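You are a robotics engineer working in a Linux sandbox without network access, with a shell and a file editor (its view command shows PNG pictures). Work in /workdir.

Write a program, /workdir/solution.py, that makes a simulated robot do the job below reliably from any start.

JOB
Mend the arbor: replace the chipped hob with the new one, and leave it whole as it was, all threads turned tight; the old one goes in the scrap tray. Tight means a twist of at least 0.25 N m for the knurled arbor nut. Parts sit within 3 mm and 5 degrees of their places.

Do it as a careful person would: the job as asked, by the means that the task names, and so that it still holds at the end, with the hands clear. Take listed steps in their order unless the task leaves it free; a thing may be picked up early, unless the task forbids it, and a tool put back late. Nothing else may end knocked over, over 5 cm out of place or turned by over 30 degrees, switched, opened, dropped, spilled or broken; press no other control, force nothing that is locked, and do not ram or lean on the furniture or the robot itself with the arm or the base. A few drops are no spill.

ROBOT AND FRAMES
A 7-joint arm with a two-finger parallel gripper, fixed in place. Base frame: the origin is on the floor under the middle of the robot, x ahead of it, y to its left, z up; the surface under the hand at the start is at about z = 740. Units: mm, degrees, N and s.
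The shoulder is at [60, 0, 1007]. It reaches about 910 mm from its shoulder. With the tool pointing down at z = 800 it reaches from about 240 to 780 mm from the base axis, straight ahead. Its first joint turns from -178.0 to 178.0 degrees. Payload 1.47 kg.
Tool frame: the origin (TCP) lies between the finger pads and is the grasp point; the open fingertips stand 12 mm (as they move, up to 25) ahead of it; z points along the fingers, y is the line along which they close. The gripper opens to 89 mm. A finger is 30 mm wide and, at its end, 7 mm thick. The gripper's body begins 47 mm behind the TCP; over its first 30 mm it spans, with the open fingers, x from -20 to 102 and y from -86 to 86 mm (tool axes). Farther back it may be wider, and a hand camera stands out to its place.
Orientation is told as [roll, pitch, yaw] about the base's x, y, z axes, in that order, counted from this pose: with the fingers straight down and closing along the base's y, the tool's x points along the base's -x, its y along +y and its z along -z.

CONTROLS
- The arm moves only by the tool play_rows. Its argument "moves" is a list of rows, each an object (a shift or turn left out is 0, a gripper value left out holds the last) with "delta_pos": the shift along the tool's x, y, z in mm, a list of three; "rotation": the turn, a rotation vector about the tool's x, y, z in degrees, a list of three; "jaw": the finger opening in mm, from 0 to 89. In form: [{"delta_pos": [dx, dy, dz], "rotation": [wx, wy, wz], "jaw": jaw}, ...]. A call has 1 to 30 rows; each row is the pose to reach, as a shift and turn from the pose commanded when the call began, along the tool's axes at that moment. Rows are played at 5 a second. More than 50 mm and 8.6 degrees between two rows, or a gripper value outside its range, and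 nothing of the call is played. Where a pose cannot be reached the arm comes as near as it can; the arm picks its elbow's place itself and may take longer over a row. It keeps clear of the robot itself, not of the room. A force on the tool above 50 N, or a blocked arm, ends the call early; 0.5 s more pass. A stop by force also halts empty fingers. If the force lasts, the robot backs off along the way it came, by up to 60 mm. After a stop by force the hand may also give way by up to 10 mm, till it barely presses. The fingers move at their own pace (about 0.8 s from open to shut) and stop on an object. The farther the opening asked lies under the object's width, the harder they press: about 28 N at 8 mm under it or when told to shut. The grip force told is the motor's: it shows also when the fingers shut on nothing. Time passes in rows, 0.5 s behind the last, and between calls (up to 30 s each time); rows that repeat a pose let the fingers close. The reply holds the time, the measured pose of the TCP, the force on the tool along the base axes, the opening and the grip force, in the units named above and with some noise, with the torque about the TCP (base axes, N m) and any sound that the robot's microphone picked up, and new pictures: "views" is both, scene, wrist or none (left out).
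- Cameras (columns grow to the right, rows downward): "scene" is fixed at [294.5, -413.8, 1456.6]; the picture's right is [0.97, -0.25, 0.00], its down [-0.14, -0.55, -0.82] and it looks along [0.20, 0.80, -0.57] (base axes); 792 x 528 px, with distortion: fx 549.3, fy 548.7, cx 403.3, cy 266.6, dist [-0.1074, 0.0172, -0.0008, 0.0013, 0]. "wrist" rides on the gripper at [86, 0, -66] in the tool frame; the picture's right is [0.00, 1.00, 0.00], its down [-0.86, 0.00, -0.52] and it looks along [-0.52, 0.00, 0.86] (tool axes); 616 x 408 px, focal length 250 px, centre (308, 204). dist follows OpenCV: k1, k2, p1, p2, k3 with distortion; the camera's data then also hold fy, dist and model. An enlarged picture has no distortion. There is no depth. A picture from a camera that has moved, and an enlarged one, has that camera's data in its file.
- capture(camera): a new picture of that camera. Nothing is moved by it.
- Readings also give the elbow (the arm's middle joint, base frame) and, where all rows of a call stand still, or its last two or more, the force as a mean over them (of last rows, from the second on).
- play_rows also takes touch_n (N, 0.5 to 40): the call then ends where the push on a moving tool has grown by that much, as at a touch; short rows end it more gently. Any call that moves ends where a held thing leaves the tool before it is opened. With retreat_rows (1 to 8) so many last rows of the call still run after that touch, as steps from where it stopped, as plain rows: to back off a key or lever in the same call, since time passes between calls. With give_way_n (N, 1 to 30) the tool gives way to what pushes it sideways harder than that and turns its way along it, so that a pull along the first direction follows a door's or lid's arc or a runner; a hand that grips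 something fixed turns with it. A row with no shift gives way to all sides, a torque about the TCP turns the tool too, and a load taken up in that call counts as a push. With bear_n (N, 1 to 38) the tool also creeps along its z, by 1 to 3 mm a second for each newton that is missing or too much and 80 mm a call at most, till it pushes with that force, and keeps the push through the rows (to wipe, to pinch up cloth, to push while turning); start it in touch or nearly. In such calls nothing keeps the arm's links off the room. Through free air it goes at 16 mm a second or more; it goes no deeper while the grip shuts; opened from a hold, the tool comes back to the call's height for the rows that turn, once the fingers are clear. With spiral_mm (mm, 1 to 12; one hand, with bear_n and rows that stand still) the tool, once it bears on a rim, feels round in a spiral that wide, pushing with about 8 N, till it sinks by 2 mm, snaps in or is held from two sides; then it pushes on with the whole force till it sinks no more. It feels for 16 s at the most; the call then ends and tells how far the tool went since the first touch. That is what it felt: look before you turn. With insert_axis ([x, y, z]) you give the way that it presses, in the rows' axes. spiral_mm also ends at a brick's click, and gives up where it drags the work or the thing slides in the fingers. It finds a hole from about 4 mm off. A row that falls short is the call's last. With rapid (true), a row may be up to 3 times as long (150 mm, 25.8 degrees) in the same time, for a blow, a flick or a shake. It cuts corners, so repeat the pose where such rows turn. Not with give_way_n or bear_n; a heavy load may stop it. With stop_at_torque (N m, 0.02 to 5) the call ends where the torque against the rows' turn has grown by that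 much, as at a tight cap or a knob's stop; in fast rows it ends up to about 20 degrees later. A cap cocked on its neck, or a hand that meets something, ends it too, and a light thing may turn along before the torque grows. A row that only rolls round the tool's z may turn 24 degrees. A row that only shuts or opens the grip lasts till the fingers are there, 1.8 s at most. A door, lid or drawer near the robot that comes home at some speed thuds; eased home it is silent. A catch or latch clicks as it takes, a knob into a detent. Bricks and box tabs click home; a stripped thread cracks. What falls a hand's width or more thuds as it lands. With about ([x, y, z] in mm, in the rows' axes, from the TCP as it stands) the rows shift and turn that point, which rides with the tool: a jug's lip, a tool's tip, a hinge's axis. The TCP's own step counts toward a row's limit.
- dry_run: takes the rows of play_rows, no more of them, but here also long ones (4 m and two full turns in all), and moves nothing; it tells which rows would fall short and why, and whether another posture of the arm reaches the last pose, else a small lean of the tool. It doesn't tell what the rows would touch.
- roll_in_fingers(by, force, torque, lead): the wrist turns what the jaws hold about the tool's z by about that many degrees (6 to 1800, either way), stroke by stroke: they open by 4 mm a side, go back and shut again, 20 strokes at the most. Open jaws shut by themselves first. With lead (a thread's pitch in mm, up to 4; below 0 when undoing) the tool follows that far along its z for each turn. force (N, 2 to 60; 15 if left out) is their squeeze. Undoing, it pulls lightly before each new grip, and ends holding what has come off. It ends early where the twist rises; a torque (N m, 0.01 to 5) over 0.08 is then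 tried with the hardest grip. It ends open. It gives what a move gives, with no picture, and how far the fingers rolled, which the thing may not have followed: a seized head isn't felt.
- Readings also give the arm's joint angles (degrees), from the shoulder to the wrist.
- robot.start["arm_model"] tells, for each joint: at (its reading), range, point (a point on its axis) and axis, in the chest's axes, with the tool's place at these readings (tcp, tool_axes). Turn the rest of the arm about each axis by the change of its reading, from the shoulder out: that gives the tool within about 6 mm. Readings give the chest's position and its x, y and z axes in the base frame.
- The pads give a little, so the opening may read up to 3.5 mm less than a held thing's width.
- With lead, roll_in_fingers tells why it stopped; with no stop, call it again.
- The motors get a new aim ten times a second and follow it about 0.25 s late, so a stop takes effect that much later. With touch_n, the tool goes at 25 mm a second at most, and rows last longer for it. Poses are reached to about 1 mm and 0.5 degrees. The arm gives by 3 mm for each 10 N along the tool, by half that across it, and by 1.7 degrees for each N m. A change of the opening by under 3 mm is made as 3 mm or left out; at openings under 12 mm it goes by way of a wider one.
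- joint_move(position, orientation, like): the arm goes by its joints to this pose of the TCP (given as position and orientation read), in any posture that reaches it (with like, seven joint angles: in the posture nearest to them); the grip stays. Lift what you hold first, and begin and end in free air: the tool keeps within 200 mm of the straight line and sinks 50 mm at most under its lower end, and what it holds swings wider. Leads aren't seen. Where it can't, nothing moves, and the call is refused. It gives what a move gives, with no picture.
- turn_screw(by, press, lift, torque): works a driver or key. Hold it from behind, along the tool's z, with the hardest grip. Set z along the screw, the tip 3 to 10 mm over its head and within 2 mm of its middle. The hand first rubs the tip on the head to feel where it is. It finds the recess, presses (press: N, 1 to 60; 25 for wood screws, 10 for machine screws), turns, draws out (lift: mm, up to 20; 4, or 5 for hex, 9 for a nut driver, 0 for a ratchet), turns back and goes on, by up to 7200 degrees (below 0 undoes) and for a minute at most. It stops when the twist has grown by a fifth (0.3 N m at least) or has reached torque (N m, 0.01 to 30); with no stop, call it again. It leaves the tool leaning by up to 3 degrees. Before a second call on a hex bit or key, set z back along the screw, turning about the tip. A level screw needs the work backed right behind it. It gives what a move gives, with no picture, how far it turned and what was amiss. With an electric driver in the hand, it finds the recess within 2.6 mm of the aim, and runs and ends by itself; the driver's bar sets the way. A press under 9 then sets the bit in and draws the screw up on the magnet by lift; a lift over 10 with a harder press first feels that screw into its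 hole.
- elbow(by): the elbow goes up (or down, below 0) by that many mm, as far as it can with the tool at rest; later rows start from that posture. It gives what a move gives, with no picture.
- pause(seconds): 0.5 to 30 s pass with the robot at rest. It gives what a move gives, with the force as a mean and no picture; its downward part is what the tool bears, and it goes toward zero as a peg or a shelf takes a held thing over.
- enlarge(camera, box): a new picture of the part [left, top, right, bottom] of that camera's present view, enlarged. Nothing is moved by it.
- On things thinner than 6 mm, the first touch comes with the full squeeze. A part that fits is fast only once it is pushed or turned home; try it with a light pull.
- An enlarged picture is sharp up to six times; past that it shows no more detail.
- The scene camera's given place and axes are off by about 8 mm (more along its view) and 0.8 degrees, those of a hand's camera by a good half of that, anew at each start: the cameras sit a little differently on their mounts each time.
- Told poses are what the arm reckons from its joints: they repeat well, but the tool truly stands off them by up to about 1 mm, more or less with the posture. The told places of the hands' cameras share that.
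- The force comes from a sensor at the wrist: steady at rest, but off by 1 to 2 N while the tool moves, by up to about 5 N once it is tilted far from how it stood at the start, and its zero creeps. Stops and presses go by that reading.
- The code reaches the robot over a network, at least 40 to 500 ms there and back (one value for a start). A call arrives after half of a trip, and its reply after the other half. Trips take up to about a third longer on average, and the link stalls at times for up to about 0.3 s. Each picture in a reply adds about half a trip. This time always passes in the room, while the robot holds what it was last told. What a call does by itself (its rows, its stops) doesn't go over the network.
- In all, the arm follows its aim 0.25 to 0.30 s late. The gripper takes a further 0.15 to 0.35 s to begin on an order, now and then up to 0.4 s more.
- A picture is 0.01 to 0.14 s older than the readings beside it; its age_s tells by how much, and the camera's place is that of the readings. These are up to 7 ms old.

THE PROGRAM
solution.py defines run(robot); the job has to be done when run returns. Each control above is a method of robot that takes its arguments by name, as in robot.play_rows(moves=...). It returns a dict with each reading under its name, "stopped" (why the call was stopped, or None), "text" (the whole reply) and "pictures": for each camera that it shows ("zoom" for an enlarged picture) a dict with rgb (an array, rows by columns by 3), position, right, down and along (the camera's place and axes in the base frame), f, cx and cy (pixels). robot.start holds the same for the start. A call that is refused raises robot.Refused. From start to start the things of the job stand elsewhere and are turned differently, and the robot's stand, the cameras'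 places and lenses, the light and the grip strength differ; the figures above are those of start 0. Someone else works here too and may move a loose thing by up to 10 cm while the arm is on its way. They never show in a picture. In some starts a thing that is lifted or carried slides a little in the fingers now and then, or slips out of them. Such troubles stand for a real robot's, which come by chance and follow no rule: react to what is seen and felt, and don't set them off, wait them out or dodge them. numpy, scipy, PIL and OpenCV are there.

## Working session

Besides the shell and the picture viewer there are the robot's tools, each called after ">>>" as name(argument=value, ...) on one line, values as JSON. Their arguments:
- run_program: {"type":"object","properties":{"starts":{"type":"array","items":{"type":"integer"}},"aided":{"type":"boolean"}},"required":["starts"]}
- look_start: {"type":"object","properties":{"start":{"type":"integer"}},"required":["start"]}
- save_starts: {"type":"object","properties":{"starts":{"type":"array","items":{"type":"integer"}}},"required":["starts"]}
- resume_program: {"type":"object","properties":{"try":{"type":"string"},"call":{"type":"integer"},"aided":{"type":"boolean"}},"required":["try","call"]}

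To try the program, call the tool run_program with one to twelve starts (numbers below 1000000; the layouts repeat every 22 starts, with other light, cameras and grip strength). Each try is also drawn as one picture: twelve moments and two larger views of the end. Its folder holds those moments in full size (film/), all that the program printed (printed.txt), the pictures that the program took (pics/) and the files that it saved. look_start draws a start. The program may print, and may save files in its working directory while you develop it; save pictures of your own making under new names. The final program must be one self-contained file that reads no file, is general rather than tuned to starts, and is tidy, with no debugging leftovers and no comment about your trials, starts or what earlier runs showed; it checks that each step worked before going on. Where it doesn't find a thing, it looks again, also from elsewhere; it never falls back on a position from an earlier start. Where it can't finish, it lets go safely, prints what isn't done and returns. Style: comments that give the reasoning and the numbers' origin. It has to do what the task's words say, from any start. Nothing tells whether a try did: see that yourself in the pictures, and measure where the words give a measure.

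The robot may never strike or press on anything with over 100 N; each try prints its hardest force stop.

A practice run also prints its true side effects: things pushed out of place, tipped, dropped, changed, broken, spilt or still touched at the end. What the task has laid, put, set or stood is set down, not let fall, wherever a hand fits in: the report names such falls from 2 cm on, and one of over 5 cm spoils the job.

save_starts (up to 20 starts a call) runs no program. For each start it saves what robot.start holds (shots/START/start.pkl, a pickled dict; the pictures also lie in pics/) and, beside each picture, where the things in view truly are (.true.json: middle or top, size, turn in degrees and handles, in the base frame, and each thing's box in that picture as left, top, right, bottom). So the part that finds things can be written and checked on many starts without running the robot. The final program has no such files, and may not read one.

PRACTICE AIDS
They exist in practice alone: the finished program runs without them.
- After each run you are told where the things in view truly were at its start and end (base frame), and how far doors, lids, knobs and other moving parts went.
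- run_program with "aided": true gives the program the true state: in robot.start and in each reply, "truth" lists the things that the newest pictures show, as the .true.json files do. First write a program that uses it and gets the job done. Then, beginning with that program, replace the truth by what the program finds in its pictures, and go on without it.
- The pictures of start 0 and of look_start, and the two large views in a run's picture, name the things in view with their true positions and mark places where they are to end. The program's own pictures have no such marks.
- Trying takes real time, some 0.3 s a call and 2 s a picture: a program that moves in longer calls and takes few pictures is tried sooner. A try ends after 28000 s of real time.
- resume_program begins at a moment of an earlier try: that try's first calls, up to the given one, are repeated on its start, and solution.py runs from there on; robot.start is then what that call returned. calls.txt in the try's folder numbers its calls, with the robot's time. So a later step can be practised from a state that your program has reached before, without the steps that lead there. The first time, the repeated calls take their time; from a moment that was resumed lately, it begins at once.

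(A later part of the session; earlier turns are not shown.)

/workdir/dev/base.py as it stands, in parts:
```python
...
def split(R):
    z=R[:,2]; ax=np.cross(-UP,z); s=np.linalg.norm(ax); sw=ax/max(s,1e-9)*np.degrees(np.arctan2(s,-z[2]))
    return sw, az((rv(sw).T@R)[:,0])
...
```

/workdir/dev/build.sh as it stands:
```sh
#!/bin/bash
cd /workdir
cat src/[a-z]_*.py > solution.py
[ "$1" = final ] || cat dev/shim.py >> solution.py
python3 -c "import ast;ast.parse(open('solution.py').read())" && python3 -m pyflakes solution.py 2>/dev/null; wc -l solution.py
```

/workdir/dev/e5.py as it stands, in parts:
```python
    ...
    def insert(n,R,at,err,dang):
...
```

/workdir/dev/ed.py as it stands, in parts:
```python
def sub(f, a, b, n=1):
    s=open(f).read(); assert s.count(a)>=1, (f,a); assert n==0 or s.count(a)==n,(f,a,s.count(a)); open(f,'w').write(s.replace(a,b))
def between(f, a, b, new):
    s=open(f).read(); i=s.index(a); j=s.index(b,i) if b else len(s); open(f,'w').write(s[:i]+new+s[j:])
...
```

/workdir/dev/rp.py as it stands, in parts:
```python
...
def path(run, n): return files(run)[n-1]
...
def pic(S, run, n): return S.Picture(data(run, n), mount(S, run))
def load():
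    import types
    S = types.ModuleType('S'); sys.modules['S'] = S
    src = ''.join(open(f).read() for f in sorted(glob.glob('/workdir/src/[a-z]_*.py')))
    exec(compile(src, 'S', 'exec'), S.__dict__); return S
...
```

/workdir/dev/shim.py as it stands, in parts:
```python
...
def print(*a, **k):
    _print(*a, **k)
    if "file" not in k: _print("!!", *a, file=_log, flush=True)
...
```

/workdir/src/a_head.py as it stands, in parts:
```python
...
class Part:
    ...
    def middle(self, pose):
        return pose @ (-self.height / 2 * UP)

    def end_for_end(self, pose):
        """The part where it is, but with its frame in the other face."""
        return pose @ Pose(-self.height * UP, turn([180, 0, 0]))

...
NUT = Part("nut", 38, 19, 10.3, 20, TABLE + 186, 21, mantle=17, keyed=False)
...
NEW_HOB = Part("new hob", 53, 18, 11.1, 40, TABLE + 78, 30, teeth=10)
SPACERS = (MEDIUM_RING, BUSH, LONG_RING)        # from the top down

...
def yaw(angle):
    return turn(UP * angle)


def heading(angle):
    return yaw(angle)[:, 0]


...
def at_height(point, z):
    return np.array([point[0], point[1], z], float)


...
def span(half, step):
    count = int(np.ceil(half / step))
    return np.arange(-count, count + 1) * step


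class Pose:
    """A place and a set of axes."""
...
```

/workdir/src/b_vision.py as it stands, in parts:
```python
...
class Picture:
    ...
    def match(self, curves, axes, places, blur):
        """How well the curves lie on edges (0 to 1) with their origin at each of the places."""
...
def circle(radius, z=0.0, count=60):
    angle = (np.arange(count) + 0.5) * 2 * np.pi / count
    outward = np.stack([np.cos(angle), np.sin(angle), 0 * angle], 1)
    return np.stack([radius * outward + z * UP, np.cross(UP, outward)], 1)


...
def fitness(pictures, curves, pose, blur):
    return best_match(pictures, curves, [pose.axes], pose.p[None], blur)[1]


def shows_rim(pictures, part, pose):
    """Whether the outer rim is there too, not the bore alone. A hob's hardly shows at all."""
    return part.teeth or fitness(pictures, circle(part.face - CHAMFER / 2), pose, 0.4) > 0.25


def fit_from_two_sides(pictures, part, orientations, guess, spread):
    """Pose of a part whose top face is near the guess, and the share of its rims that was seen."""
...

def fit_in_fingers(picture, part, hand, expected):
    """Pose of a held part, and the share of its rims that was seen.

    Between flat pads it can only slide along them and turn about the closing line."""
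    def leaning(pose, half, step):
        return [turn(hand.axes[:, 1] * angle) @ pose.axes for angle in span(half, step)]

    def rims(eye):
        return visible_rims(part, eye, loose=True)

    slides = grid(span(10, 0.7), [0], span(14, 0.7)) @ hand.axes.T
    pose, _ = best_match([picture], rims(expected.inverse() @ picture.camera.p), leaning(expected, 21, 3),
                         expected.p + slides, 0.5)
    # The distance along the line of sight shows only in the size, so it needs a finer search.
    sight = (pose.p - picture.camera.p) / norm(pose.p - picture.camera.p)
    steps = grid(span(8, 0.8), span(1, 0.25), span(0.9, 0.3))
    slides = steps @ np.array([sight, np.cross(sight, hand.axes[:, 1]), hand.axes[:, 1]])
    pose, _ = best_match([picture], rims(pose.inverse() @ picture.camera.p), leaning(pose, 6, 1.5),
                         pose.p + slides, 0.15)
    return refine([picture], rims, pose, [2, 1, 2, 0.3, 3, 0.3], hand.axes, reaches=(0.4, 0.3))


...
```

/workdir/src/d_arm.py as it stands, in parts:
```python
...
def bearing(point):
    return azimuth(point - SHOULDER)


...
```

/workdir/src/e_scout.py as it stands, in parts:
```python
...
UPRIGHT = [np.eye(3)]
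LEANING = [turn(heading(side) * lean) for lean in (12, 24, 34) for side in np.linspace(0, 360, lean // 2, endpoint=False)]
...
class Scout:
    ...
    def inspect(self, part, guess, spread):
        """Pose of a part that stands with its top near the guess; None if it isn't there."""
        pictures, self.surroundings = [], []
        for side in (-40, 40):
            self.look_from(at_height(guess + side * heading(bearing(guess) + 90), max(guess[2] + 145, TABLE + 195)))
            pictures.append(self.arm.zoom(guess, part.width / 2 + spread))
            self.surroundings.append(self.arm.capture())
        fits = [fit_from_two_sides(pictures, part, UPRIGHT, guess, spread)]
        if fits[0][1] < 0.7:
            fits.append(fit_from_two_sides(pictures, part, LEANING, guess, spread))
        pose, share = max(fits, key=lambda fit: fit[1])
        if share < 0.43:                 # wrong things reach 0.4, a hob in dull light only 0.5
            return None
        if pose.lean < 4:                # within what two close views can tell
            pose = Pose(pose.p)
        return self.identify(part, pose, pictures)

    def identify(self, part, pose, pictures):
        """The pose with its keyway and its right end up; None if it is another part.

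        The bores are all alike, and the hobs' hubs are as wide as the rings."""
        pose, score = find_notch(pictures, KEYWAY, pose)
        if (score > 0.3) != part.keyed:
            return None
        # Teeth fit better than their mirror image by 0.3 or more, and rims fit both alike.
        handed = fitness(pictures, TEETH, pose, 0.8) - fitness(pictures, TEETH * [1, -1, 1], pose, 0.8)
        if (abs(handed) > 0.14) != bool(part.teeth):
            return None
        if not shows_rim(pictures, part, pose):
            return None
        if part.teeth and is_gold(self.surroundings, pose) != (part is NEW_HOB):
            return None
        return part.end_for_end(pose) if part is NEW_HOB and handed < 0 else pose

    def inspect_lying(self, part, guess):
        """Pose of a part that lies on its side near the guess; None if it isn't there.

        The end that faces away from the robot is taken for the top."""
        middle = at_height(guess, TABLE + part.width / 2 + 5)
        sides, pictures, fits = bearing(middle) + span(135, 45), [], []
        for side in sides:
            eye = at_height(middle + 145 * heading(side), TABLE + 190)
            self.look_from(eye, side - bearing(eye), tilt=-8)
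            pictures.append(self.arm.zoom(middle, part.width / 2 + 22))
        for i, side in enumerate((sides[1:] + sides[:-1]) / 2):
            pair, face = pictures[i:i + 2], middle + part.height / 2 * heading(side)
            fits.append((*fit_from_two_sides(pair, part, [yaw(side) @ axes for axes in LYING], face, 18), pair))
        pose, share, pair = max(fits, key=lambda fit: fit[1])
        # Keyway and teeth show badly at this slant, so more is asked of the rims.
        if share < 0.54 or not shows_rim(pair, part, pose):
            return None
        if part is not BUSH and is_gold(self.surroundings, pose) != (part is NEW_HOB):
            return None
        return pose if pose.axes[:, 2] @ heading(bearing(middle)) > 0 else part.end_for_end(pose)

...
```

View /tmp/m.png

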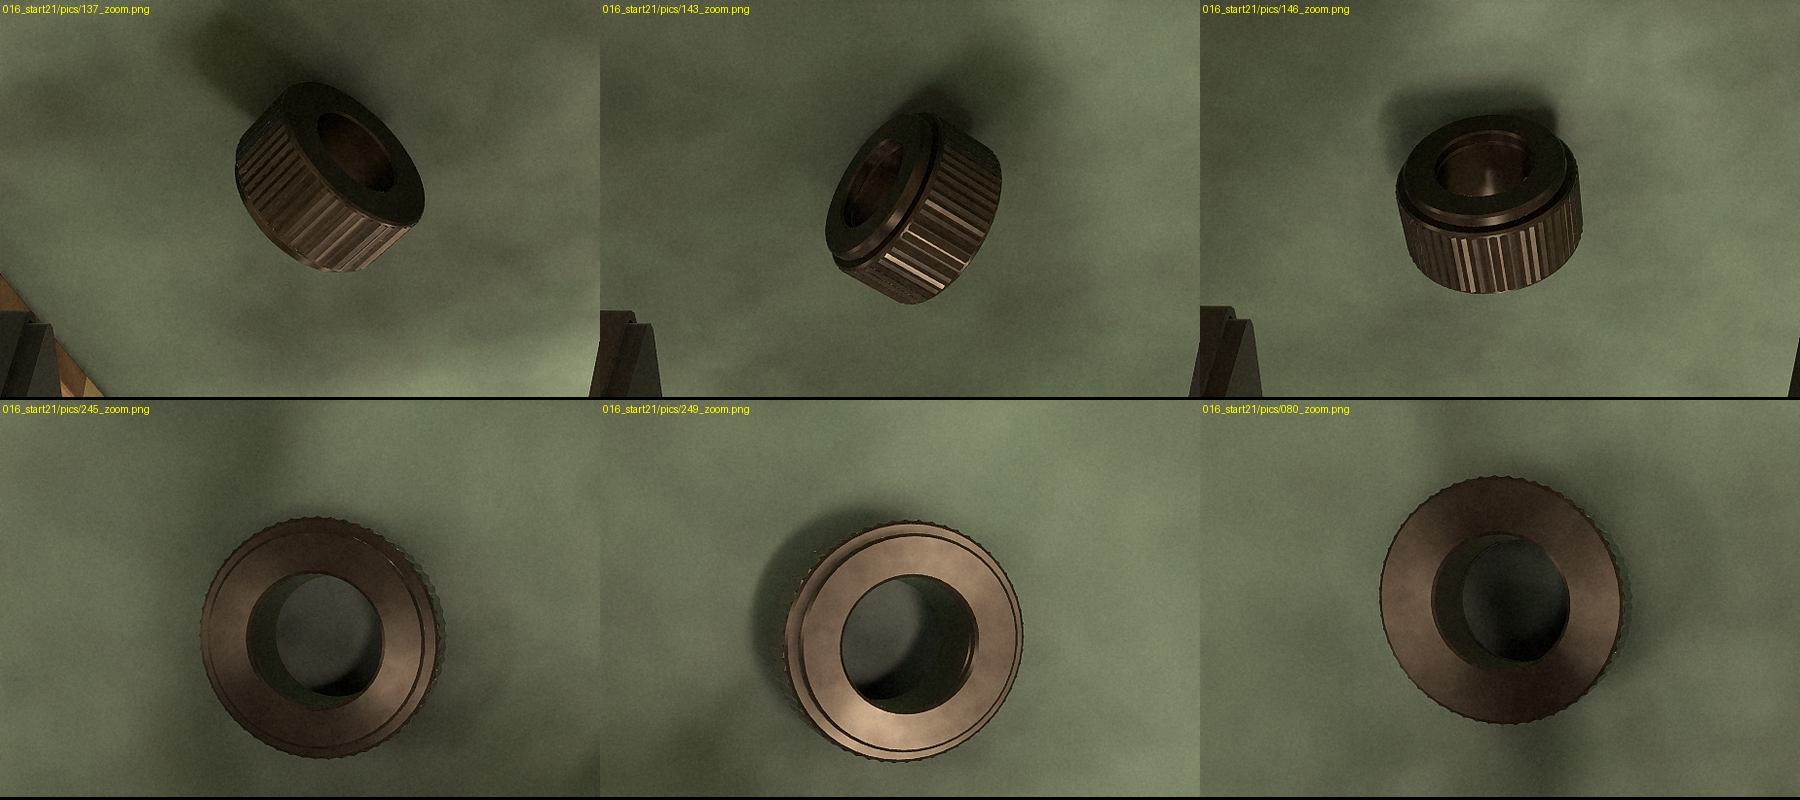

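```bash
cd /workdir; nproc; cat > /tmp/t1.py <<'E'
import sys,re; sys.path.insert(0,'dev')
import rp, numpy as np
from dataclasses import replace
from multiprocessing import Pool
np.set_printoptions(precision=1,suppress=True)
S=rp.load()
COL=replace(S.NUT,face=17,mantle=3.6)
def job(a):
    run,kind,pics,g,rest=a
    P=[rp.pic(S,run,k) for k in pics]
    out=f"{run} {kind} {rest[-42:]} "
    if kind=='inspect':
        for part in (S.NUT,COL):
            for o in (S.UPRIGHT,S.LEANING):
                p,s=S.fit_from_two_sides(P,part,o,g,14); out+=f"| {s:.2f} z{p.p[2]:.1f} l{p.lean:.0f} r{S.fitness(P,S.circle(part.face-.3),p,.4):.2f} "
    else:
        m=S.at_height(g,S.TABLE+24); sides=S.bearing(m)+S.span(135,45)
        for part in (S.NUT,COL):
            fits=[]
            for i,side in enumerate((sides[1:]+sides[:-1])/2):
                fits.append((*S.fit_from_two_sides(P[i:i+2],part,[S.yaw(side)@a for a in S.LYING],m+10*S.heading(side),18),i))
            p,s,i=max(fits,key=lambda f:f[1]); out+=f"| {s:.2f} {part.middle(p)} l{p.lean:.0f} r{S.fitness(P[i:i+2],S.circle(part.face-.3),p,.4):.2f} "
    return out
J=[]
for s in (12,16,18,19,20,21,24,25):
    run=f'016_start{s}'; z=[]
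    for l in open(f'runs/{run}/log.txt'):
        m=re.search(r'enlarge pic(\d+)',l)
        if m: z.append(int(m[1]))
        m=re.match(r'\* (inspect|lying) nut \[([^\]]*)\](.*)',l)
        if m:
            g=np.array([float(x) for x in m[2].split()])
            if g[2]<900: J.append((run,m[1],z[-2:] if m[1]=='inspect' else z[-7:],g,m[3]))
with Pool(4) as p:
    for o in p.imap(job,J): print(o,flush=True)
E
time python3 /tmp/t1.py
```

```text
2
016_start12 inspect an 0.0 err[ 0.8 -0.4  0. ] yaw-20.4 tilt 0 | 0.74 z760.1 l0 r0.34 | 0.73 z759.9 l2 r0.39 | 0.50 z760.0 l1 r-0.09 | 0.42 z761.4 l10 r-0.07 
016_start12 inspect  truth ([382.0, 329.0, 759.0], -36.0, 90) | 0.37 z759.1 l2 r0.11 | 0.47 z770.9 l35 r0.18 | 0.44 z747.9 l1 r0.18 | 0.46 z759.5 l34 r0.18 
016_start12 inspect  truth ([382.0, 329.0, 759.0], -36.0, 90) | 0.38 z761.8 l1 r0.10 | 0.34 z769.3 l23 r0.12 | 0.37 z749.8 l1 r0.13 | 0.43 z760.1 l35 r0.15 
016_start12 lying th ([382.0, 329.0, 759.0], -36.0, 90) None | 0.50 [382.9 326.6 758.2] l91 r0.30 | 0.68 [383.4 328.4 759.8] l91 r0.50 
016_start12 inspect  truth ([382.0, 329.0, 759.0], -36.0, 90) | 0.08 z749.0 l1 r0.02 | 0.09 z751.9 l24 r0.01 | 0.07 z748.7 l1 r0.01 | 0.08 z753.4 l23 r0.02 
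016_start12 lying th ([382.0, 329.0, 759.0], -36.0, 90) None | 0.12 [492.8 375.7 757. ] l91 r0.11 | 0.12 [494.3 367.4 761.3] l89 r0.06 
016_start16 inspect lean 0.0 err[1.1 1.2 0.6] yaw-133.7 tilt 0 | 0.72 z760.6 l1 r0.40 | 0.67 z760.0 l6 r0.43 | 0.39 z746.1 l1 r0.08 | 0.41 z742.8 l24 r0.09 
016_start16 inspect  truth ([491.0, 162.0, 759.0], -59.0, 90) | 0.31 z768.9 l1 r0.05 | 0.42 z743.7 l25 r0.17 | 0.35 z767.8 l0 r0.07 | 0.41 z752.2 l36 r0.22 
016_start16 inspect  truth ([491.0, 162.0, 759.0], -59.0, 90) | 0.32 z760.9 l1 r0.07 | 0.35 z768.4 l34 r0.04 | 0.40 z747.3 l1 r0.16 | 0.37 z741.4 l34 r0.16 
016_start16 lying th ([491.0, 162.0, 759.0], -59.0, 90) None | 0.53 [489.3 162.7 755.9] l90 r0.17 | 0.68 [492.9 161.5 759. ] l92 r0.44 
016_start16 inspect  truth ([491.0, 162.0, 759.0], -59.0, 90) | 0.41 z768.2 l2 r0.40 | 0.36 z767.8 l33 r0.34 | 0.28 z759.7 l1 r-0.00 | 0.32 z771.9 l24 r0.09 
016_start16 lying th ([491.0, 162.0, 759.0], -59.0, 90) None | 0.39 [585.6  69.3 758.4] l70 r0.25 | 0.42 [581.5  68.6 752.4] l50 r0.18 
016_start18 inspect an 0.0 err[-0.9 -0.2  0.3] yaw-71.2 tilt 0 | 0.88 z760.3 l1 r0.35 | 0.89 z760.3 l1 r0.35 | 0.31 z739.5 l1 r0.13 | 0.33 z740.4 l33 r0.23 
016_start18 inspect  truth ([401.0, 288.0, 759.0], -42.0, 90) | 0.34 z764.2 l2 r0.08 | 0.41 z764.3 l24 r0.07 | 0.41 z765.8 l1 r0.16 | 0.38 z748.6 l34 r0.10 
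016_start18 inspect  truth ([401.0, 288.0, 759.0], -42.0, 90) | 0.33 z764.5 l1 r0.10 | 0.37 z765.9 l24 r0.09 | 0.39 z760.6 l1 r0.09 | 0.35 z765.4 l23 r0.10 
016_start18 lying th ([401.0, 288.0, 759.0], -42.0, 90) None | 0.49 [399.4 288.3 758.8] l90 r0.33 | 0.64 [400.2 287.4 758. ] l91 r0.52 
016_start18 inspect  truth ([401.0, 288.0, 759.0], -42.0, 90) | 0.07 z751.9 l1 r0.00 | 0.08 z755.8 l33 r-0.00 | 0.08 z751.5 l1 r0.01 | 0.08 z769.9 l36 r0.09 
016_start18 lying th ([401.0, 288.0, 759.0], -42.0, 90) None | 0.11 [465.2 368.8 761.4] l89 r0.09 | 0.15 [477.2 347.  747.2] l90 r0.11 
016_start19 inspect an 0.0 err[-0.7 -0.5 -0.1] yaw-21.2 tilt 0 | 0.75 z759.9 l1 r0.31 | 0.56 z759.3 l10 r0.37 | 0.37 z748.2 l3 r-0.00 | 0.25 z738.6 l35 r0.20 
016_start19 inspect  truth ([483.0, 157.0, 759.0], -74.0, 90) | 0.38 z749.8 l1 r0.13 | 0.38 z742.9 l12 r0.12 | 0.38 z748.0 l1 r0.17 | 0.42 z743.4 l34 r0.18 
016_start19 inspect  truth ([483.0, 157.0, 759.0], -74.0, 90) | 0.36 z744.3 l1 r0.16 | 0.41 z760.6 l26 r0.15 | 0.43 z760.1 l4 r0.14 | 0.42 z762.4 l34 r0.16 
016_start19 lying th ([483.0, 157.0, 759.0], -74.0, 90) None | 0.52 [480.5 156.9 757.1] l90 r0.35 | 0.89 [483.  157.2 758.5] l90 r0.56 
016_start19 inspect  truth ([483.0, 157.0, 759.0], -74.0, 90) | 0.41 z781.2 l3 r0.22 | 0.45 z778.0 l34 r0.21 | 0.38 z777.1 l2 r0.17 | 0.45 z780.0 l24 r0.21 
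016_start19 lying th ([483.0, 157.0, 759.0], -74.0, 90) None | 0.46 [457.6 304.5 760.8] l70 r0.01 | 0.43 [452.8 304.8 759.6] l70 r0.12 
016_start20 inspect n 0.0 err[ 0.1  1.1 -0.2] yaw-125.0 tilt 0 | 0.85 z759.9 l0 r0.43 | 0.67 z760.0 l7 r0.47 | 0.39 z737.7 l2 r0.12 | 0.48 z742.3 l23 r0.07 
016_start20 inspect  truth ([392.0, 379.0, 759.0], -30.0, 90) | 0.48 z755.1 l1 r0.13 | 0.43 z767.4 l24 r0.13 | 0.45 z743.5 l2 r0.12 | 0.45 z764.7 l34 r0.14 
016_start20 inspect  truth ([392.0, 379.0, 759.0], -30.0, 90) | 0.40 z764.5 l1 r0.14 | 0.36 z748.6 l34 r0.15 | 0.38 z749.0 l2 r0.11 | 0.35 z769.9 l35 r0.04 
016_start20 lying th ([392.0, 379.0, 759.0], -30.0, 90) None | 0.58 [391.5 378.3 758.3] l89 r0.35 | 0.85 [392.2 380.2 759. ] l90 r0.57 
016_start21 inspect n 0.0 err[ 0.1  0.  -0.5] yaw-179.9 tilt 0 | 0.90 z759.5 l0 r0.40 | 0.85 z759.4 l2 r0.40 | 0.40 z759.3 l2 r0.09 | 0.47 z743.8 l23 r0.05 
016_start21 inspect  truth ([160.0, 437.0, 759.0], -6.0, 90) | 0.48 z743.1 l1 r0.16 | 0.51 z746.8 l35 r0.21 | 0.46 z760.3 l1 r0.23 | 0.46 z751.3 l24 r0.10 
016_start21 inspect  truth ([160.0, 437.0, 759.0], -6.0, 90) | 0.44 z764.8 l1 r0.15 | 0.45 z762.1 l34 r0.15 | 0.41 z743.4 l1 r0.12 | 0.46 z741.8 l11 r0.19 
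016_start21 lying .2 -0.2] yaw-95.9 tilt 90 [20.6 97.8 -1.7] | 0.67 [160.6 434.7 759.1] l89 r0.33 | 0.80 [161.3 436.6 759.3] l90 r0.51 
016_start21 inspect  truth ([148.0, 447.0, 759.0], -19.0, 90) | 0.43 z760.7 l1 r0.05 | 0.44 z765.9 l34 r0.03 | 0.46 z740.5 l1 r0.16 | 0.51 z742.0 l34 r0.15 
016_start21 inspect  truth ([148.0, 447.0, 759.0], -19.0, 90) | 0.41 z745.9 l2 r0.07 | 0.45 z744.7 l33 r0.14 | 0.43 z746.5 l1 r0.10 | 0.49 z757.7 l35 r0.14 
016_start21 lying 2.1 -0. ] yaw95.1 tilt 90 [24.4 97.   0.6] | 0.59 [149.  445.5 759.8] l90 r0.36 | 0.88 [148.7 446.1 758.7] l90 r0.54 
016_start21 inspect  0.0 err[ 1.1  0.3 -1.5] yaw-88.4 tilt 180 | 0.66 z758.5 l1 r0.48 | 0.60 z759.3 l12 r0.35 | 0.84 z759.5 l0 r0.22 | 0.72 z759.6 l6 r0.29 
016_start24 inspect an 0.0 err[ 0.3  0.6 -0.4] yaw-20.5 tilt 0 | 0.83 z759.6 l1 r0.46 | 0.82 z759.6 l1 r0.46 | 0.29 z737.8 l1 r0.16 | 0.30 z741.4 l24 r0.09 
016_start25 inspect an 0.0 err[-0.4 -1.1 -0.2] yaw165.1 tilt 0 | 0.78 z759.8 l1 r0.46 | 0.74 z759.8 l2 r0.49 | 0.46 z759.9 l0 r-0.06 | 0.30 z749.6 l35 r0.11 
016_start25 inspect  truth ([404.0, 440.0, 759.0], -51.0, 90) | 0.35 z762.1 l1 r0.09 | 0.38 z742.7 l34 r0.12 | 0.35 z749.7 l0 r0.12 | 0.37 z745.5 l35 r0.19 
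016_start25 inspect  truth ([404.0, 440.0, 759.0], -51.0, 90) | 0.31 z759.0 l1 r0.07 | 0.34 z753.6 l35 r0.13 | 0.34 z746.6 l1 r0.16 | 0.38 z757.7 l26 r0.15 
016_start25 lying th ([404.0, 440.0, 759.0], -51.0, 90) None | 0.44 [402.8 438.3 759.8] l90 r0.38 | 0.62 [404.2 438.9 759.5] l90 r0.45 
016_start25 inspect  truth ([404.0, 440.0, 759.0], -51.0, 90) | 0.08 z751.0 l1 r0.01 | 0.09 z753.5 l34 r0.03 | 0.10 z765.5 l1 r0.06 | 0.09 z756.5 l26 r0.08 
016_start25 lying th ([404.0, 440.0, 759.0], -51.0, 90) None | 0.11 [517.7 463.2 746.7] l71 r0.11 | 0.09 [512.7 468.8 752.8] l51 r0.11 
real	5m13.463s
user	9m37.737s
sys	0m33.718s
```

```bash
cd /workdir; cat dev/ed.py; grep -h -B7 "inspect nut .* 94[0-9]\..\] lean" runs/01[3-6]*/log.txt | grep "fit_from" | awk '{print $NF}' | sort | tr '\n' ' '; echo; cd dev; python3 - <<'E'
from ed import *
sub(A,'''SPACERS = (MEDIUM''','''COLLAR = replace(NUT, face=17, mantle=3.6)      # the nut as it looks from below
SPACERS = (MEDIUM''')
sub(B,'''    """Whether the outer rim is there too, not the bore alone. A hob's hardly shows at all."""
    return part.teeth or fitness(''','''    """Whether the outer rim is there too, not the bore alone. A hub's or collar's hardly shows."""
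    return part.teeth or part is COLLAR or fitness(''')
sub(B,'''def fit_in_fingers(''','''def fit_either_end(pictures, part, orientations, guess, spread):
    """As fit_from_two_sides, and the end that was seen: a fallen nut may show its collar."""
    ends = (NUT, COLLAR) if part is NUT and guess[2] < NUT.seat else (part,)
    fits = [(*fit_from_two_sides(pictures, end, orientations, guess, spread), end) for end in ends]
    return max(fits, key=lambda fit: fit[1])


def fit_in_fingers(''')
between(E,'''        fits = [fit_from_two_sides(pictures, part, UPRIGHT''','''    def identify(''','''        fits = [fit_either_end(pictures, part, UPRIGHT, guess, spread)]
        if fits[0][1] < 0.7:
            fits.append(fit_either_end(pictures, part, LEANING, guess, spread))
        pose, share, end = max(fits, key=lambda fit: fit[1])
        # Wrong things reach 0.5, as does a hob in dull light; there the keyway has to decide.
        if share < (0.43 if part.keyed else 0.53):
            return None
        if pose.lean < 4:                # within what two close views can tell
            pose = Pose(pose.p)
        return self.identify(end, pose, pictures)

''')
sub(E,'''        return part.end_for_end(pose) if part is NEW_HOB and handed < 0 else pose''','''        return part.end_for_end(pose) if part is COLLAR or (part is NEW_HOB and handed < 0) else pose''')
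sub(E,'''fits.append((*fit_from_two_sides(pair,''','''fits.append((*fit_either_end(pair,''')
sub(E,'''        pose, share, pair = max(''','''        pose, share, end, pair = max(''')
sub(E,'''not shows_rim(pair, part, pose)''','''not shows_rim(pair, end, pose)''')
E
sed -n '/def inspect(/,/def likely_places/p' ../src/e_scout.py
```

```text
def sub(f, a, b, n=1):
    s=open(f).read(); assert s.count(a)>=1, (f,a); assert n==0 or s.count(a)==n,(f,a,s.count(a)); open(f,'w').write(s.replace(a,b))
def between(f, a, b, new):
    s=open(f).read(); i=s.index(a); j=s.index(b,i) if b else len(s); open(f,'w').write(s[:i]+new+s[j:])
A,B,C,D,E,F=['/workdir/src/'+x+'.py' for x in 'a_head b_vision c_colour d_arm e_scout f_job'.split()]
0.74 0.75 0.78 0.78 0.80 0.82 0.85 0.86 0.86 0.87 0.89 0.91 0.92 0.93 0.94 0.94 
    def inspect(self, part, guess, spread):
        """Pose of a part that stands with its top near the guess; None if it isn't there."""
        pictures, self.surroundings = [], []
        for side in (-40, 40):
            self.look_from(at_height(guess + side * heading(bearing(guess) + 90), max(guess[2] + 145, TABLE + 195)))
            pictures.append(self.arm.zoom(guess, part.width / 2 + spread))
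            self.surroundings.append(self.arm.capture())
        fits = [fit_either_end(pictures, part, UPRIGHT, guess, spread)]
        if fits[0][1] < 0.7:
            fits.append(fit_either_end(pictures, part, LEANING, guess, spread))
        pose, share, end = max(fits, key=lambda fit: fit[1])
        # Wrong things reach 0.5, as does a hob in dull light; there the keyway has to decide.
        if share < (0.43 if part.keyed else 0.53):
            return None
        if pose.lean < 4:                # within what two close views can tell
            pose = Pose(pose.p)
        return self.identify(end, pose, pictures)

    def identify(self, part, pose, pictures):
        """The pose with its keyway and its right end up; None if it is another part.

        The bores are all alike, and the hobs' hubs are as wide as the rings."""
        pose, score = find_notch(pictures, KEYWAY, pose)
        if (score > 0.3) != part.keyed:
            return None
        # Teeth fit better than their mirror image by 0.3 or more, and rims fit both alike.
        handed = fitness(pictures, TEETH, pose, 0.8) - fitness(pictures, TEETH * [1, -1, 1], pose, 0.8)
        if (abs(handed) > 0.14) != bool(part.teeth):
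            return None
        if not shows_rim(pictures, part, pose):
            return None
        if part.teeth and is_gold(self.surroundings, pose) != (part is NEW_HOB):
            return None
        return part.end_for_end(pose) if part is COLLAR or (part is NEW_HOB and handed < 0) else pose

    def inspect_lying(self, part, guess):
        """Pose of a part that lies on its side near the guess; None if it isn't there.

        The end that faces away from the robot is taken for the top."""
        middle = at_height(guess, TABLE + part.width / 2 + 5)
        sides, pictures, fits = bearing(middle) + span(135, 45), [], []
        for side in sides:
            eye = at_height(middle + 145 * heading(side), TABLE + 190)
            self.look_from(eye, side - bearing(eye), tilt=-8)
            pictures.append(self.arm.zoom(middle, part.width / 2 + 22))
        for i, side in enumerate((sides[1:] + sides[:-1]) / 2):
            pair, face = pictures[i:i + 2], middle + part.height / 2 * heading(side)
            fits.append((*fit_either_end(pair, part, [yaw(side) @ axes for axes in LYING], face, 18), pair))
        pose, share, end, pair = max(fits, key=lambda fit: fit[1])
        # Keyway and teeth show badly at this slant, so more is asked of the rims.
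        if share < 0.54 or not shows_rim(pair, end, pose):
            return None
        if part is not BUSH and is_gold(self.surroundings, pose) != (part is NEW_HOB):
            return None
        return pose if pose.axes[:, 2] @ heading(bearing(middle)) > 0 else part.end_for_end(pose)

    def likely_places(self, part, picture, near):
```

```bash
cd /workdir; dev/build.sh; wc -l solution.py; python3 -m pyflakes solution.py 2>&1 | head
```

```text
1603 solution.py
1603 solution.py
python3.13: No module named pyflakes
```

>>> run_program(starts=[1,11,12,16,18,19,20,21,24,25,26,27], aided=true)

```text
start 1: the program ran to its end; ended at 963 s after 648 calls; force stops 0; side effects: none; picture: runs/017_start1/film.png
truly, at the start (base frame, mm): milling arbor middle [617.0, -236.0, 838.0], turned -81.0 degrees; short spacing ring middle [618.0, -236.0, 812.0], turned -171.0 degrees; hob middle [629.0, -46.0, 772.0], turned -33.0 degrees; long spacing ring middle [618.0, -236.0, 869.0], turned -171.0 degrees; running bush middle [618.0, -236.0, 895.0], turned -171.0 degrees; medium spacing ring middle [618.0, -236.0, 918.0], turned -171.0 degrees; knurled arbor nut middle [617.0, -236.0, 936.0], turned -81.0 degrees; chipped hob middle [617.0, -236.0, 838.0], turned -171.0 degrees; scrap tray top [564.0, -451.0, 744.0], turned -104.0 degrees
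truly, at the end (base frame, mm): milling arbor middle [618.0, -236.0, 838.0], turned -81.0 degrees; short spacing ring middle [618.0, -236.0, 812.0], turned -171.0 degrees; hob middle [618.0, -236.0, 838.0], turned -171.0 degrees; long spacing ring middle [618.0, -236.0, 869.0], turned -171.0 degrees; running bush middle [618.0, -235.0, 895.0], turned -171.0 degrees; medium spacing ring middle [618.0, -236.0, 918.0], turned -171.0 degrees; knurled arbor nut middle [618.0, -236.0, 936.0], turned -138.0 degrees; chipped hob middle [567.0, -452.0, 764.0], turned 174.0 degrees; scrap tray top [565.0, -452.0, 744.0], turned -104.0 degrees; urethane spring middle [414.0, -342.0, 770.0], turned -110.0 degrees; arbor parts board middle [637.0, 21.0, 746.0], turned -100.0 degrees; scrap tray middle [565.0, -452.0, 755.0], turned -104.0 degrees; arbor leaflet middle [883.0, -225.0, 873.0], turned -97.0 degrees
medium ring: it slipped out of the fingers; looking again
medium ring: something is in the fingers' way; looking again
medium ring: it slipped out of the fingers; looking again
The arbor is whole again with the new hob, and the old one is in the scrap tray.

start 11: the program ran to its end; ended at 646 s after 448 calls; force stops 0; side effects: none; picture: runs/017_start11/film.png
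truly, at the start (base frame, mm): milling arbor middle [523.0, 416.0, 838.0], turned -15.0 degrees; short spacing ring middle [523.0, 416.0, 812.0], turned -105.0 degrees; hob middle [319.0, 552.0, 772.0], turned 171.0 degrees; long spacing ring middle [523.0, 416.0, 869.0], turned -105.0 degrees; running bush middle [523.0, 416.0, 895.0], turned -105.0 degrees; medium spacing ring middle [523.0, 416.0, 918.0], turned -105.0 degrees; knurled arbor nut middle [523.0, 416.0, 936.0], turned -15.0 degrees; chipped hob middle [523.0, 416.0, 838.0], turned -105.0 degrees; scrap tray top [704.0, 289.0, 744.0], turned -48.0 degrees
truly, at the end (base frame, mm): milling arbor middle [523.0, 416.0, 838.0], turned -15.0 degrees; short spacing ring middle [523.0, 416.0, 812.0], turned -105.0 degrees; hob middle [523.0, 416.0, 838.0], turned -105.0 degrees; long spacing ring middle [523.0, 416.0, 869.0], turned -105.0 degrees; running bush middle [523.0, 416.0, 895.0], turned -106.0 degrees; medium spacing ring middle [523.0, 416.0, 918.0], turned -106.0 degrees; knurled arbor nut middle [523.0, 416.0, 936.0], turned -76.0 degrees; chipped hob middle [698.0, 295.0, 764.0], turned -120.0 degrees; scrap tray top [704.0, 289.0, 744.0], turned -48.0 degrees; urethane spring middle [516.0, 212.0, 770.0], turned -62.0 degrees; arbor parts board middle [369.0, 616.0, 746.0], turned -45.0 degrees
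The arbor is whole again with the new hob, and the old one is in the scrap tray.

start 12: the program ran to its end; ended at 870 s after 618 calls; force stops 0; side effects: none; picture: runs/017_start12/film.png
truly, at the start (base frame, mm): milling arbor middle [541.0, 239.0, 838.0], turned -105.0 degrees; short spacing ring middle [541.0, 238.0, 812.0], turned 165.0 degrees; hob middle [580.0, 504.0, 772.0], turned -145.0 degrees; long spacing ring middle [541.0, 239.0, 869.0], turned 165.0 degrees; running bush middle [541.0, 239.0, 895.0], turned 165.0 degrees; medium spacing ring middle [541.0, 239.0, 918.0], turned 165.0 degrees; knurled arbor nut middle [541.0, 239.0, 936.0], turned -105.0 degrees; chipped hob middle [541.0, 239.0, 838.0], turned 165.0 degrees; scrap tray top [572.0, 2.0, 744.0], turned -97.0 degrees
truly, at the end (base frame, mm): milling arbor middle [541.0, 238.0, 838.0], turned -105.0 degrees; short spacing ring middle [541.0, 238.0, 812.0], turned 165.0 degrees; hob middle [541.0, 238.0, 838.0], turned 166.0 degrees; long spacing ring middle [541.0, 238.0, 869.0], turned 165.0 degrees; running bush middle [541.0, 239.0, 895.0], turned 166.0 degrees; medium spacing ring middle [541.0, 238.0, 918.0], turned 167.0 degrees; knurled arbor nut middle [541.0, 238.0, 936.0], turned -138.0 degrees; chipped hob middle [573.0, 3.0, 764.0], turned 144.0 degrees; scrap tray top [572.0, 2.0, 744.0], turned -97.0 degrees; urethane spring middle [434.0, 103.0, 770.0], turned -105.0 degrees; scrap tray middle [572.0, 2.0, 755.0], turned -97.0 degrees; arbor parts board middle [623.0, 462.0, 746.0], turned -92.0 degrees
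truly, parts that move: brown postal box left side turns from 90 (shut) to 0 (open) degrees: 0 at the start, 0 to 0 on the way, 0 at the end; brown postal box left front ear turns from 90 (shut) to 0 (open) degrees: 0 at the start, 0 to 0 on the way, 0 at the end
nut: it slipped out of the fingers; looking again
bush: it slipped out of the fingers; looking again
The arbor is whole again with the new hob, and the old one is in the scrap tray.

start 16: the program ran to its end; ended at 740 s after 442 calls; force stops 0; side effects: none; picture: runs/017_start16/film.png
truly, at the start (base frame, mm): milling arbor middle [639.0, 284.0, 838.0], turned -31.0 degrees; short spacing ring middle [639.0, 284.0, 812.0], turned -121.0 degrees; hob middle [410.0, 363.0, 772.0], turned -108.0 degrees; long spacing ring middle [639.0, 284.0, 869.0], turned -121.0 degrees; running bush middle [639.0, 284.0, 895.0], turned -121.0 degrees; medium spacing ring middle [639.0, 284.0, 918.0], turned -121.0 degrees; knurled arbor nut middle [639.0, 284.0, 936.0], turned -31.0 degrees; chipped hob middle [639.0, 284.0, 838.0], turned -121.0 degrees; scrap tray top [761.0, 75.0, 744.0], turned -87.0 degrees
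truly, at the end (base frame, mm): milling arbor middle [639.0, 284.0, 838.0], turned -31.0 degrees; short spacing ring middle [639.0, 284.0, 812.0], turned -121.0 degrees; hob middle [639.0, 284.0, 838.0], turned -120.0 degrees; long spacing ring middle [639.0, 284.0, 869.0], turned -120.0 degrees; running bush middle [639.0, 284.0, 895.0], turned -120.0 degrees; medium spacing ring middle [639.0, 284.0, 918.0], turned -119.0 degrees; knurled arbor nut middle [639.0, 284.0, 936.0], turned -97.0 degrees; chipped hob middle [759.0, 78.0, 764.0], turned -138.0 degrees; scrap tray top [761.0, 75.0, 744.0], turned -87.0 degrees; urethane spring middle [583.0, 70.0, 770.0], turned -64.0 degrees; arbor parts board middle [459.0, 471.0, 746.0], turned -42.0 degrees
The arbor is whole again with the new hob, and the old one is in the scrap tray.

start 18: the program ran to its end; ended at 784 s after 522 calls; force stops 0; side effects: none; picture: runs/017_start18/film.png
truly, at the start (base frame, mm): milling arbor middle [569.0, 208.0, 838.0], turned -73.0 degrees; short spacing ring middle [569.0, 208.0, 812.0], turned -163.0 degrees; hob middle [622.0, 393.0, 772.0], turned -72.0 degrees; long spacing ring middle [569.0, 208.0, 869.0], turned -163.0 degrees; running bush middle [569.0, 208.0, 895.0], turned -163.0 degrees; medium spacing ring middle [569.0, 208.0, 918.0], turned -163.0 degrees; knurled arbor nut middle [569.0, 208.0, 936.0], turned -73.0 degrees; chipped hob middle [569.0, 208.0, 838.0], turned -163.0 degrees; scrap tray top [568.0, 0.0, 744.0], turned -82.0 degrees
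truly, at the end (base frame, mm): milling arbor middle [569.0, 208.0, 838.0], turned -73.0 degrees; short spacing ring middle [569.0, 208.0, 812.0], turned -163.0 degrees; hob middle [389.0, 373.0, 760.0], turned 146.0 degrees; long spacing ring middle [299.0, 381.0, 751.0], turned -130.0 degrees; running bush middle [387.0, 435.0, 755.0], turned -119.0 degrees; medium spacing ring middle [445.0, -16.0, 748.0], turned 174.0 degrees; knurled arbor nut middle [405.0, 136.0, 750.0], turned -100.0 degrees; chipped hob middle [565.0, 6.0, 764.0], turned 180.0 degrees; scrap tray top [568.0, 0.0, 744.0], turned -82.0 degrees
new hob: it slipped out of the fingers; looking again
Stopped: the new hob was not found.
Not done: refit the new hob, refit the long ring, refit the bush, refit the medium ring, refit the nut

start 19: the program ran to its end; ended at 754 s after 461 calls; force stops 0; side effects: none; picture: runs/017_start19/film.png
truly, at the start (base frame, mm): milling arbor middle [670.0, 122.0, 838.0], turned -117.0 degrees; short spacing ring middle [670.0, 122.0, 812.0], turned 153.0 degrees; hob middle [441.0, 303.0, 763.0], turned -42.0 degrees; long spacing ring middle [670.0, 122.0, 869.0], turned 153.0 degrees; running bush middle [670.0, 122.0, 895.0], turned 153.0 degrees; medium spacing ring middle [670.0, 122.0, 918.0], turned 153.0 degrees; knurled arbor nut middle [670.0, 122.0, 936.0], turned -117.0 degrees; chipped hob middle [670.0, 122.0, 838.0], turned 153.0 degrees; scrap tray top [648.0, -109.0, 744.0], turned -79.0 degrees
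truly, at the end (base frame, mm): milling arbor middle [670.0, 122.0, 838.0], turned -117.0 degrees; short spacing ring middle [670.0, 122.0, 812.0], turned 153.0 degrees; hob middle [670.0, 122.0, 838.0], turned 153.0 degrees; long spacing ring middle [670.0, 122.0, 869.0], turned 152.0 degrees; running bush middle [670.0, 122.0, 895.0], turned 152.0 degrees; medium spacing ring middle [670.0, 122.0, 918.0], turned 152.0 degrees; knurled arbor nut middle [670.0, 122.0, 936.0], turned -174.0 degrees; chipped hob middle [649.0, -109.0, 764.0], turned 133.0 degrees; scrap tray top [648.0, -109.0, 744.0], turned -79.0 degrees; urethane spring middle [478.0, -16.0, 770.0], turned -99.0 degrees; scrap tray middle [648.0, -109.0, 755.0], turned -79.0 degrees; arbor parts board middle [608.0, 405.0, 746.0], turned -101.0 degrees
new hob: it sticks on the shaft; looking again
The arbor is whole again with the new hob, and the old one is in the scrap tray.

start 20: the program ran to its end; ended at 789 s after 500 calls; force stops 0; side effects: none; picture: runs/017_start20/film.png
truly, at the start (base frame, mm): milling arbor middle [565.0, 459.0, 838.0], turned -39.0 degrees; short spacing ring middle [565.0, 460.0, 812.0], turned -129.0 degrees; hob middle [238.0, 517.0, 772.0], turned 51.0 degrees; long spacing ring middle [565.0, 460.0, 869.0], turned -129.0 degrees; running bush middle [565.0, 460.0, 895.0], turned -129.0 degrees; medium spacing ring middle [565.0, 460.0, 918.0], turned -129.0 degrees; knurled arbor nut middle [565.0, 459.0, 936.0], turned -39.0 degrees; chipped hob middle [565.0, 459.0, 838.0], turned -129.0 degrees; scrap tray top [676.0, 292.0, 744.0], turned -48.0 degrees
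truly, at the end (base frame, mm): milling arbor middle [565.0, 459.0, 838.0], turned -39.0 degrees; short spacing ring middle [565.0, 460.0, 812.0], turned -129.0 degrees; hob middle [565.0, 460.0, 838.0], turned -130.0 degrees; long spacing ring middle [565.0, 460.0, 869.0], turned -129.0 degrees; running bush middle [565.0, 460.0, 895.0], turned -130.0 degrees; medium spacing ring middle [565.0, 460.0, 918.0], turned -131.0 degrees; knurled arbor nut middle [565.0, 459.0, 936.0], turned -112.0 degrees; chipped hob middle [665.0, 289.0, 764.0], turned -155.0 degrees; scrap tray top [676.0, 292.0, 744.0], turned -48.0 degrees; urethane spring middle [507.0, 243.0, 770.0], turned -59.0 degrees; scrap tray middle [676.0, 292.0, 755.0], turned -48.0 degrees
The arbor is whole again with the new hob, and the old one is in the scrap tray.

start 21: the program ran to its end; ended at 797 s after 506 calls; force stops 0; side effects: none; picture: runs/017_start21/film.png
truly, at the start (base frame, mm): milling arbor middle [344.0, 451.0, 838.0], turned -61.0 degrees; short spacing ring middle [344.0, 451.0, 812.0], turned -151.0 degrees; hob middle [177.0, 590.0, 772.0], turned 69.0 degrees; long spacing ring middle [344.0, 451.0, 869.0], turned -151.0 degrees; running bush middle [344.0, 451.0, 895.0], turned -151.0 degrees; medium spacing ring middle [344.0, 451.0, 918.0], turned -151.0 degrees; knurled arbor nut middle [344.0, 451.0, 936.0], turned -61.0 degrees; chipped hob middle [344.0, 451.0, 838.0], turned -151.0 degrees; scrap tray top [595.0, 412.0, 744.0], turned -52.0 degrees; urethane spring middle [433.0, 313.0, 770.0], turned -52.0 degrees
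truly, at the end (base frame, mm): milling arbor middle [344.0, 451.0, 838.0], turned -61.0 degrees; short spacing ring middle [344.0, 451.0, 812.0], turned -151.0 degrees; hob middle [344.0, 452.0, 838.0], turned -150.0 degrees; long spacing ring middle [344.0, 452.0, 869.0], turned -151.0 degrees; running bush middle [344.0, 452.0, 895.0], turned -151.0 degrees; medium spacing ring middle [344.0, 451.0, 918.0], turned -151.0 degrees; knurled arbor nut middle [344.0, 451.0, 936.0], turned -116.0 degrees; chipped hob middle [590.0, 411.0, 764.0], turned -180.0 degrees; scrap tray top [595.0, 412.0, 744.0], turned -52.0 degrees; urethane spring middle [433.0, 313.0, 770.0], turned -52.0 degrees; arbor parts board middle [211.0, 682.0, 746.0], turned -34.0 degrees
medium ring: the fingers missed it; looking again
The arbor is whole again with the new hob, and the old one is in the scrap tray.

start 24: the program ran to its end; ended at 1058 s after 611 calls; force stops 0; side effects: none; picture: runs/017_start24/film.png
truly, at the start (base frame, mm): milling arbor middle [379.0, -574.0, 838.0], turned -140.0 degrees; short spacing ring middle [379.0, -574.0, 812.0], turned 130.0 degrees; hob middle [308.0, -418.0, 760.0], turned -166.0 degrees; long spacing ring middle [379.0, -574.0, 869.0], turned 130.0 degrees; running bush middle [379.0, -574.0, 895.0], turned 130.0 degrees; medium spacing ring middle [379.0, -574.0, 918.0], turned 130.0 degrees; knurled arbor nut middle [379.0, -574.0, 936.0], turned -140.0 degrees; chipped hob middle [379.0, -574.0, 838.0], turned 130.0 degrees; scrap tray top [241.0, -726.0, 744.0], turned -150.0 degrees; urethane spring middle [144.0, -550.0, 770.0], turned -143.0 degrees
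truly, at the end (base frame, mm): milling arbor middle [379.0, -574.0, 838.0], turned -140.0 degrees; short spacing ring middle [379.0, -574.0, 812.0], turned 130.0 degrees; hob middle [379.0, -574.0, 838.0], turned 129.0 degrees; long spacing ring middle [379.0, -574.0, 869.0], turned 128.0 degrees; running bush middle [139.0, -602.0, 755.0], turned 101.0 degrees; medium spacing ring middle [323.0, -332.0, 748.0], turned 161.0 degrees; knurled arbor nut middle [392.0, -388.0, 750.0], turned -165.0 degrees; chipped hob middle [242.0, -719.0, 764.0], turned 108.0 degrees; scrap tray top [241.0, -726.0, 744.0], turned -150.0 degrees; arbor parts board middle [534.0, -310.0, 746.0], turned -140.0 degrees; urethane spring middle [144.0, -550.0, 770.0], turned -143.0 degrees
Stopped: the bush was not found.
Not done: refit the bush, refit the medium ring, refit the nut

start 25: the program ran to its end; ended at 1136 s after 650 calls; force stops 0; side effects: none; picture: runs/017_start25/film.png
truly, at the start (base frame, mm): milling arbor middle [479.0, 273.0, 838.0], turned -57.0 degrees; short spacing ring middle [479.0, 273.0, 812.0], turned -147.0 degrees; hob middle [700.0, 327.0, 760.0], turned -171.0 degrees; long spacing ring middle [479.0, 273.0, 869.0], turned -147.0 degrees; running bush middle [479.0, 273.0, 895.0], turned -147.0 degrees; medium spacing ring middle [479.0, 273.0, 918.0], turned -147.0 degrees; knurled arbor nut middle [479.0, 273.0, 936.0], turned -57.0 degrees; chipped hob middle [479.0, 273.0, 838.0], turned -147.0 degrees; scrap tray top [631.0, 14.0, 744.0], turned -55.0 degrees; urethane spring middle [490.0, 124.0, 770.0], turned -106.0 degrees; scrap tray middle [631.0, 14.0, 755.0], turned -55.0 degrees
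truly, at the end (base frame, mm): milling arbor middle [479.0, 273.0, 838.0], turned -57.0 degrees; short spacing ring middle [479.0, 273.0, 812.0], turned -147.0 degrees; hob middle [479.0, 273.0, 838.0], turned -148.0 degrees; long spacing ring middle [479.0, 273.0, 869.0], turned -146.0 degrees; running bush middle [479.0, 273.0, 895.0], turned -147.0 degrees; medium spacing ring middle [479.0, 273.0, 918.0], turned -145.0 degrees; knurled arbor nut middle [479.0, 273.0, 936.0], turned -117.0 degrees; chipped hob middle [629.0, 21.0, 764.0], turned -180.0 degrees; scrap tray top [631.0, 14.0, 744.0], turned -55.0 degrees; urethane spring middle [490.0, 124.0, 770.0], turned -106.0 degrees
medium ring: it slipped out of the fingers; looking again
medium ring: it slipped out of the fingers; looking again
chipped hob: the arm fell short; looking again
new hob: it slipped out of the fingers; looking again
bush: it sticks on the shaft; looking again
The arbor is whole again with the new hob, and the old one is in the scrap tray.

start 26: the program ran to its end; ended at 719 s after 514 calls; force stops 0; side effects: none; picture: runs/017_start26/film.png
truly, at the start (base frame, mm): milling arbor middle [696.0, -94.0, 838.0], turned -135.0 degrees; short spacing ring middle [696.0, -94.0, 812.0], turned 135.0 degrees; hob middle [650.0, 108.0, 772.0], turned 87.0 degrees; long spacing ring middle [696.0, -94.0, 869.0], turned 135.0 degrees; running bush middle [696.0, -94.0, 895.0], turned 135.0 degrees; medium spacing ring middle [696.0, -94.0, 918.0], turned 135.0 degrees; knurled arbor nut middle [696.0, -94.0, 936.0], turned -135.0 degrees; chipped hob middle [696.0, -94.0, 838.0], turned 135.0 degrees; scrap tray top [664.0, -322.0, 744.0], turned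 -96.0 degrees; urethane spring middle [522.0, -216.0, 770.0], turned -104.0 degrees
truly, at the end (base frame, mm): milling arbor middle [696.0, -94.0, 838.0], turned -135.0 degrees; short spacing ring middle [696.0, -94.0, 812.0], turned 135.0 degrees; hob middle [696.0, -94.0, 838.0], turned 133.0 degrees; long spacing ring middle [696.0, -94.0, 869.0], turned 134.0 degrees; running bush middle [696.0, -95.0, 895.0], turned 134.0 degrees; medium spacing ring middle [696.0, -94.0, 918.0], turned 134.0 degrees; knurled arbor nut middle [696.0, -94.0, 936.0], turned -172.0 degrees; chipped hob middle [672.0, -303.0, 764.0], turned 119.0 degrees; scrap tray top [664.0, -322.0, 744.0], turned -96.0 degrees; urethane spring middle [522.0, -216.0, 770.0], turned -104.0 degrees; arbor parts board middle [680.0, 163.0, 746.0], turned -100.0 degrees
long ring: the fingers missed it; looking again
long ring: it slipped out of the fingers; looking again
The arbor is whole again with the new hob, and the old one is in the scrap tray.

start 27: the program ran to its end; ended at 673 s after 472 calls; force stops 0; side effects: none; picture: runs/017_start27/film.png
truly, at the start (base frame, mm): milling arbor middle [660.0, -98.0, 838.0], turned -105.0 degrees; short spacing ring middle [660.0, -98.0, 812.0], turned 165.0 degrees; hob middle [729.0, 100.0, 772.0], turned 147.0 degrees; long spacing ring middle [660.0, -98.0, 869.0], turned 165.0 degrees; running bush middle [660.0, -98.0, 895.0], turned 165.0 degrees; medium spacing ring middle [660.0, -98.0, 918.0], turned 165.0 degrees; knurled arbor nut middle [660.0, -98.0, 936.0], turned -105.0 degrees; chipped hob middle [660.0, -98.0, 838.0], turned 165.0 degrees; scrap tray top [780.0, -340.0, 744.0], turned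 -83.0 degrees
truly, at the end (base frame, mm): milling arbor middle [660.0, -98.0, 838.0], turned -105.0 degrees; short spacing ring middle [660.0, -98.0, 812.0], turned 165.0 degrees; hob middle [660.0, -98.0, 838.0], turned 165.0 degrees; long spacing ring middle [660.0, -98.0, 869.0], turned 165.0 degrees; running bush middle [660.0, -98.0, 895.0], turned 167.0 degrees; medium spacing ring middle [660.0, -98.0, 918.0], turned 164.0 degrees; knurled arbor nut middle [660.0, -98.0, 936.0], turned -159.0 degrees; chipped hob middle [776.0, -340.0, 764.0], turned 157.0 degrees; scrap tray top [780.0, -340.0, 744.0], turned -83.0 degrees; urethane spring middle [597.0, -239.0, 770.0], turned -100.0 degrees
The arbor is whole again with the new hob, and the old one is in the scrap tray.
```

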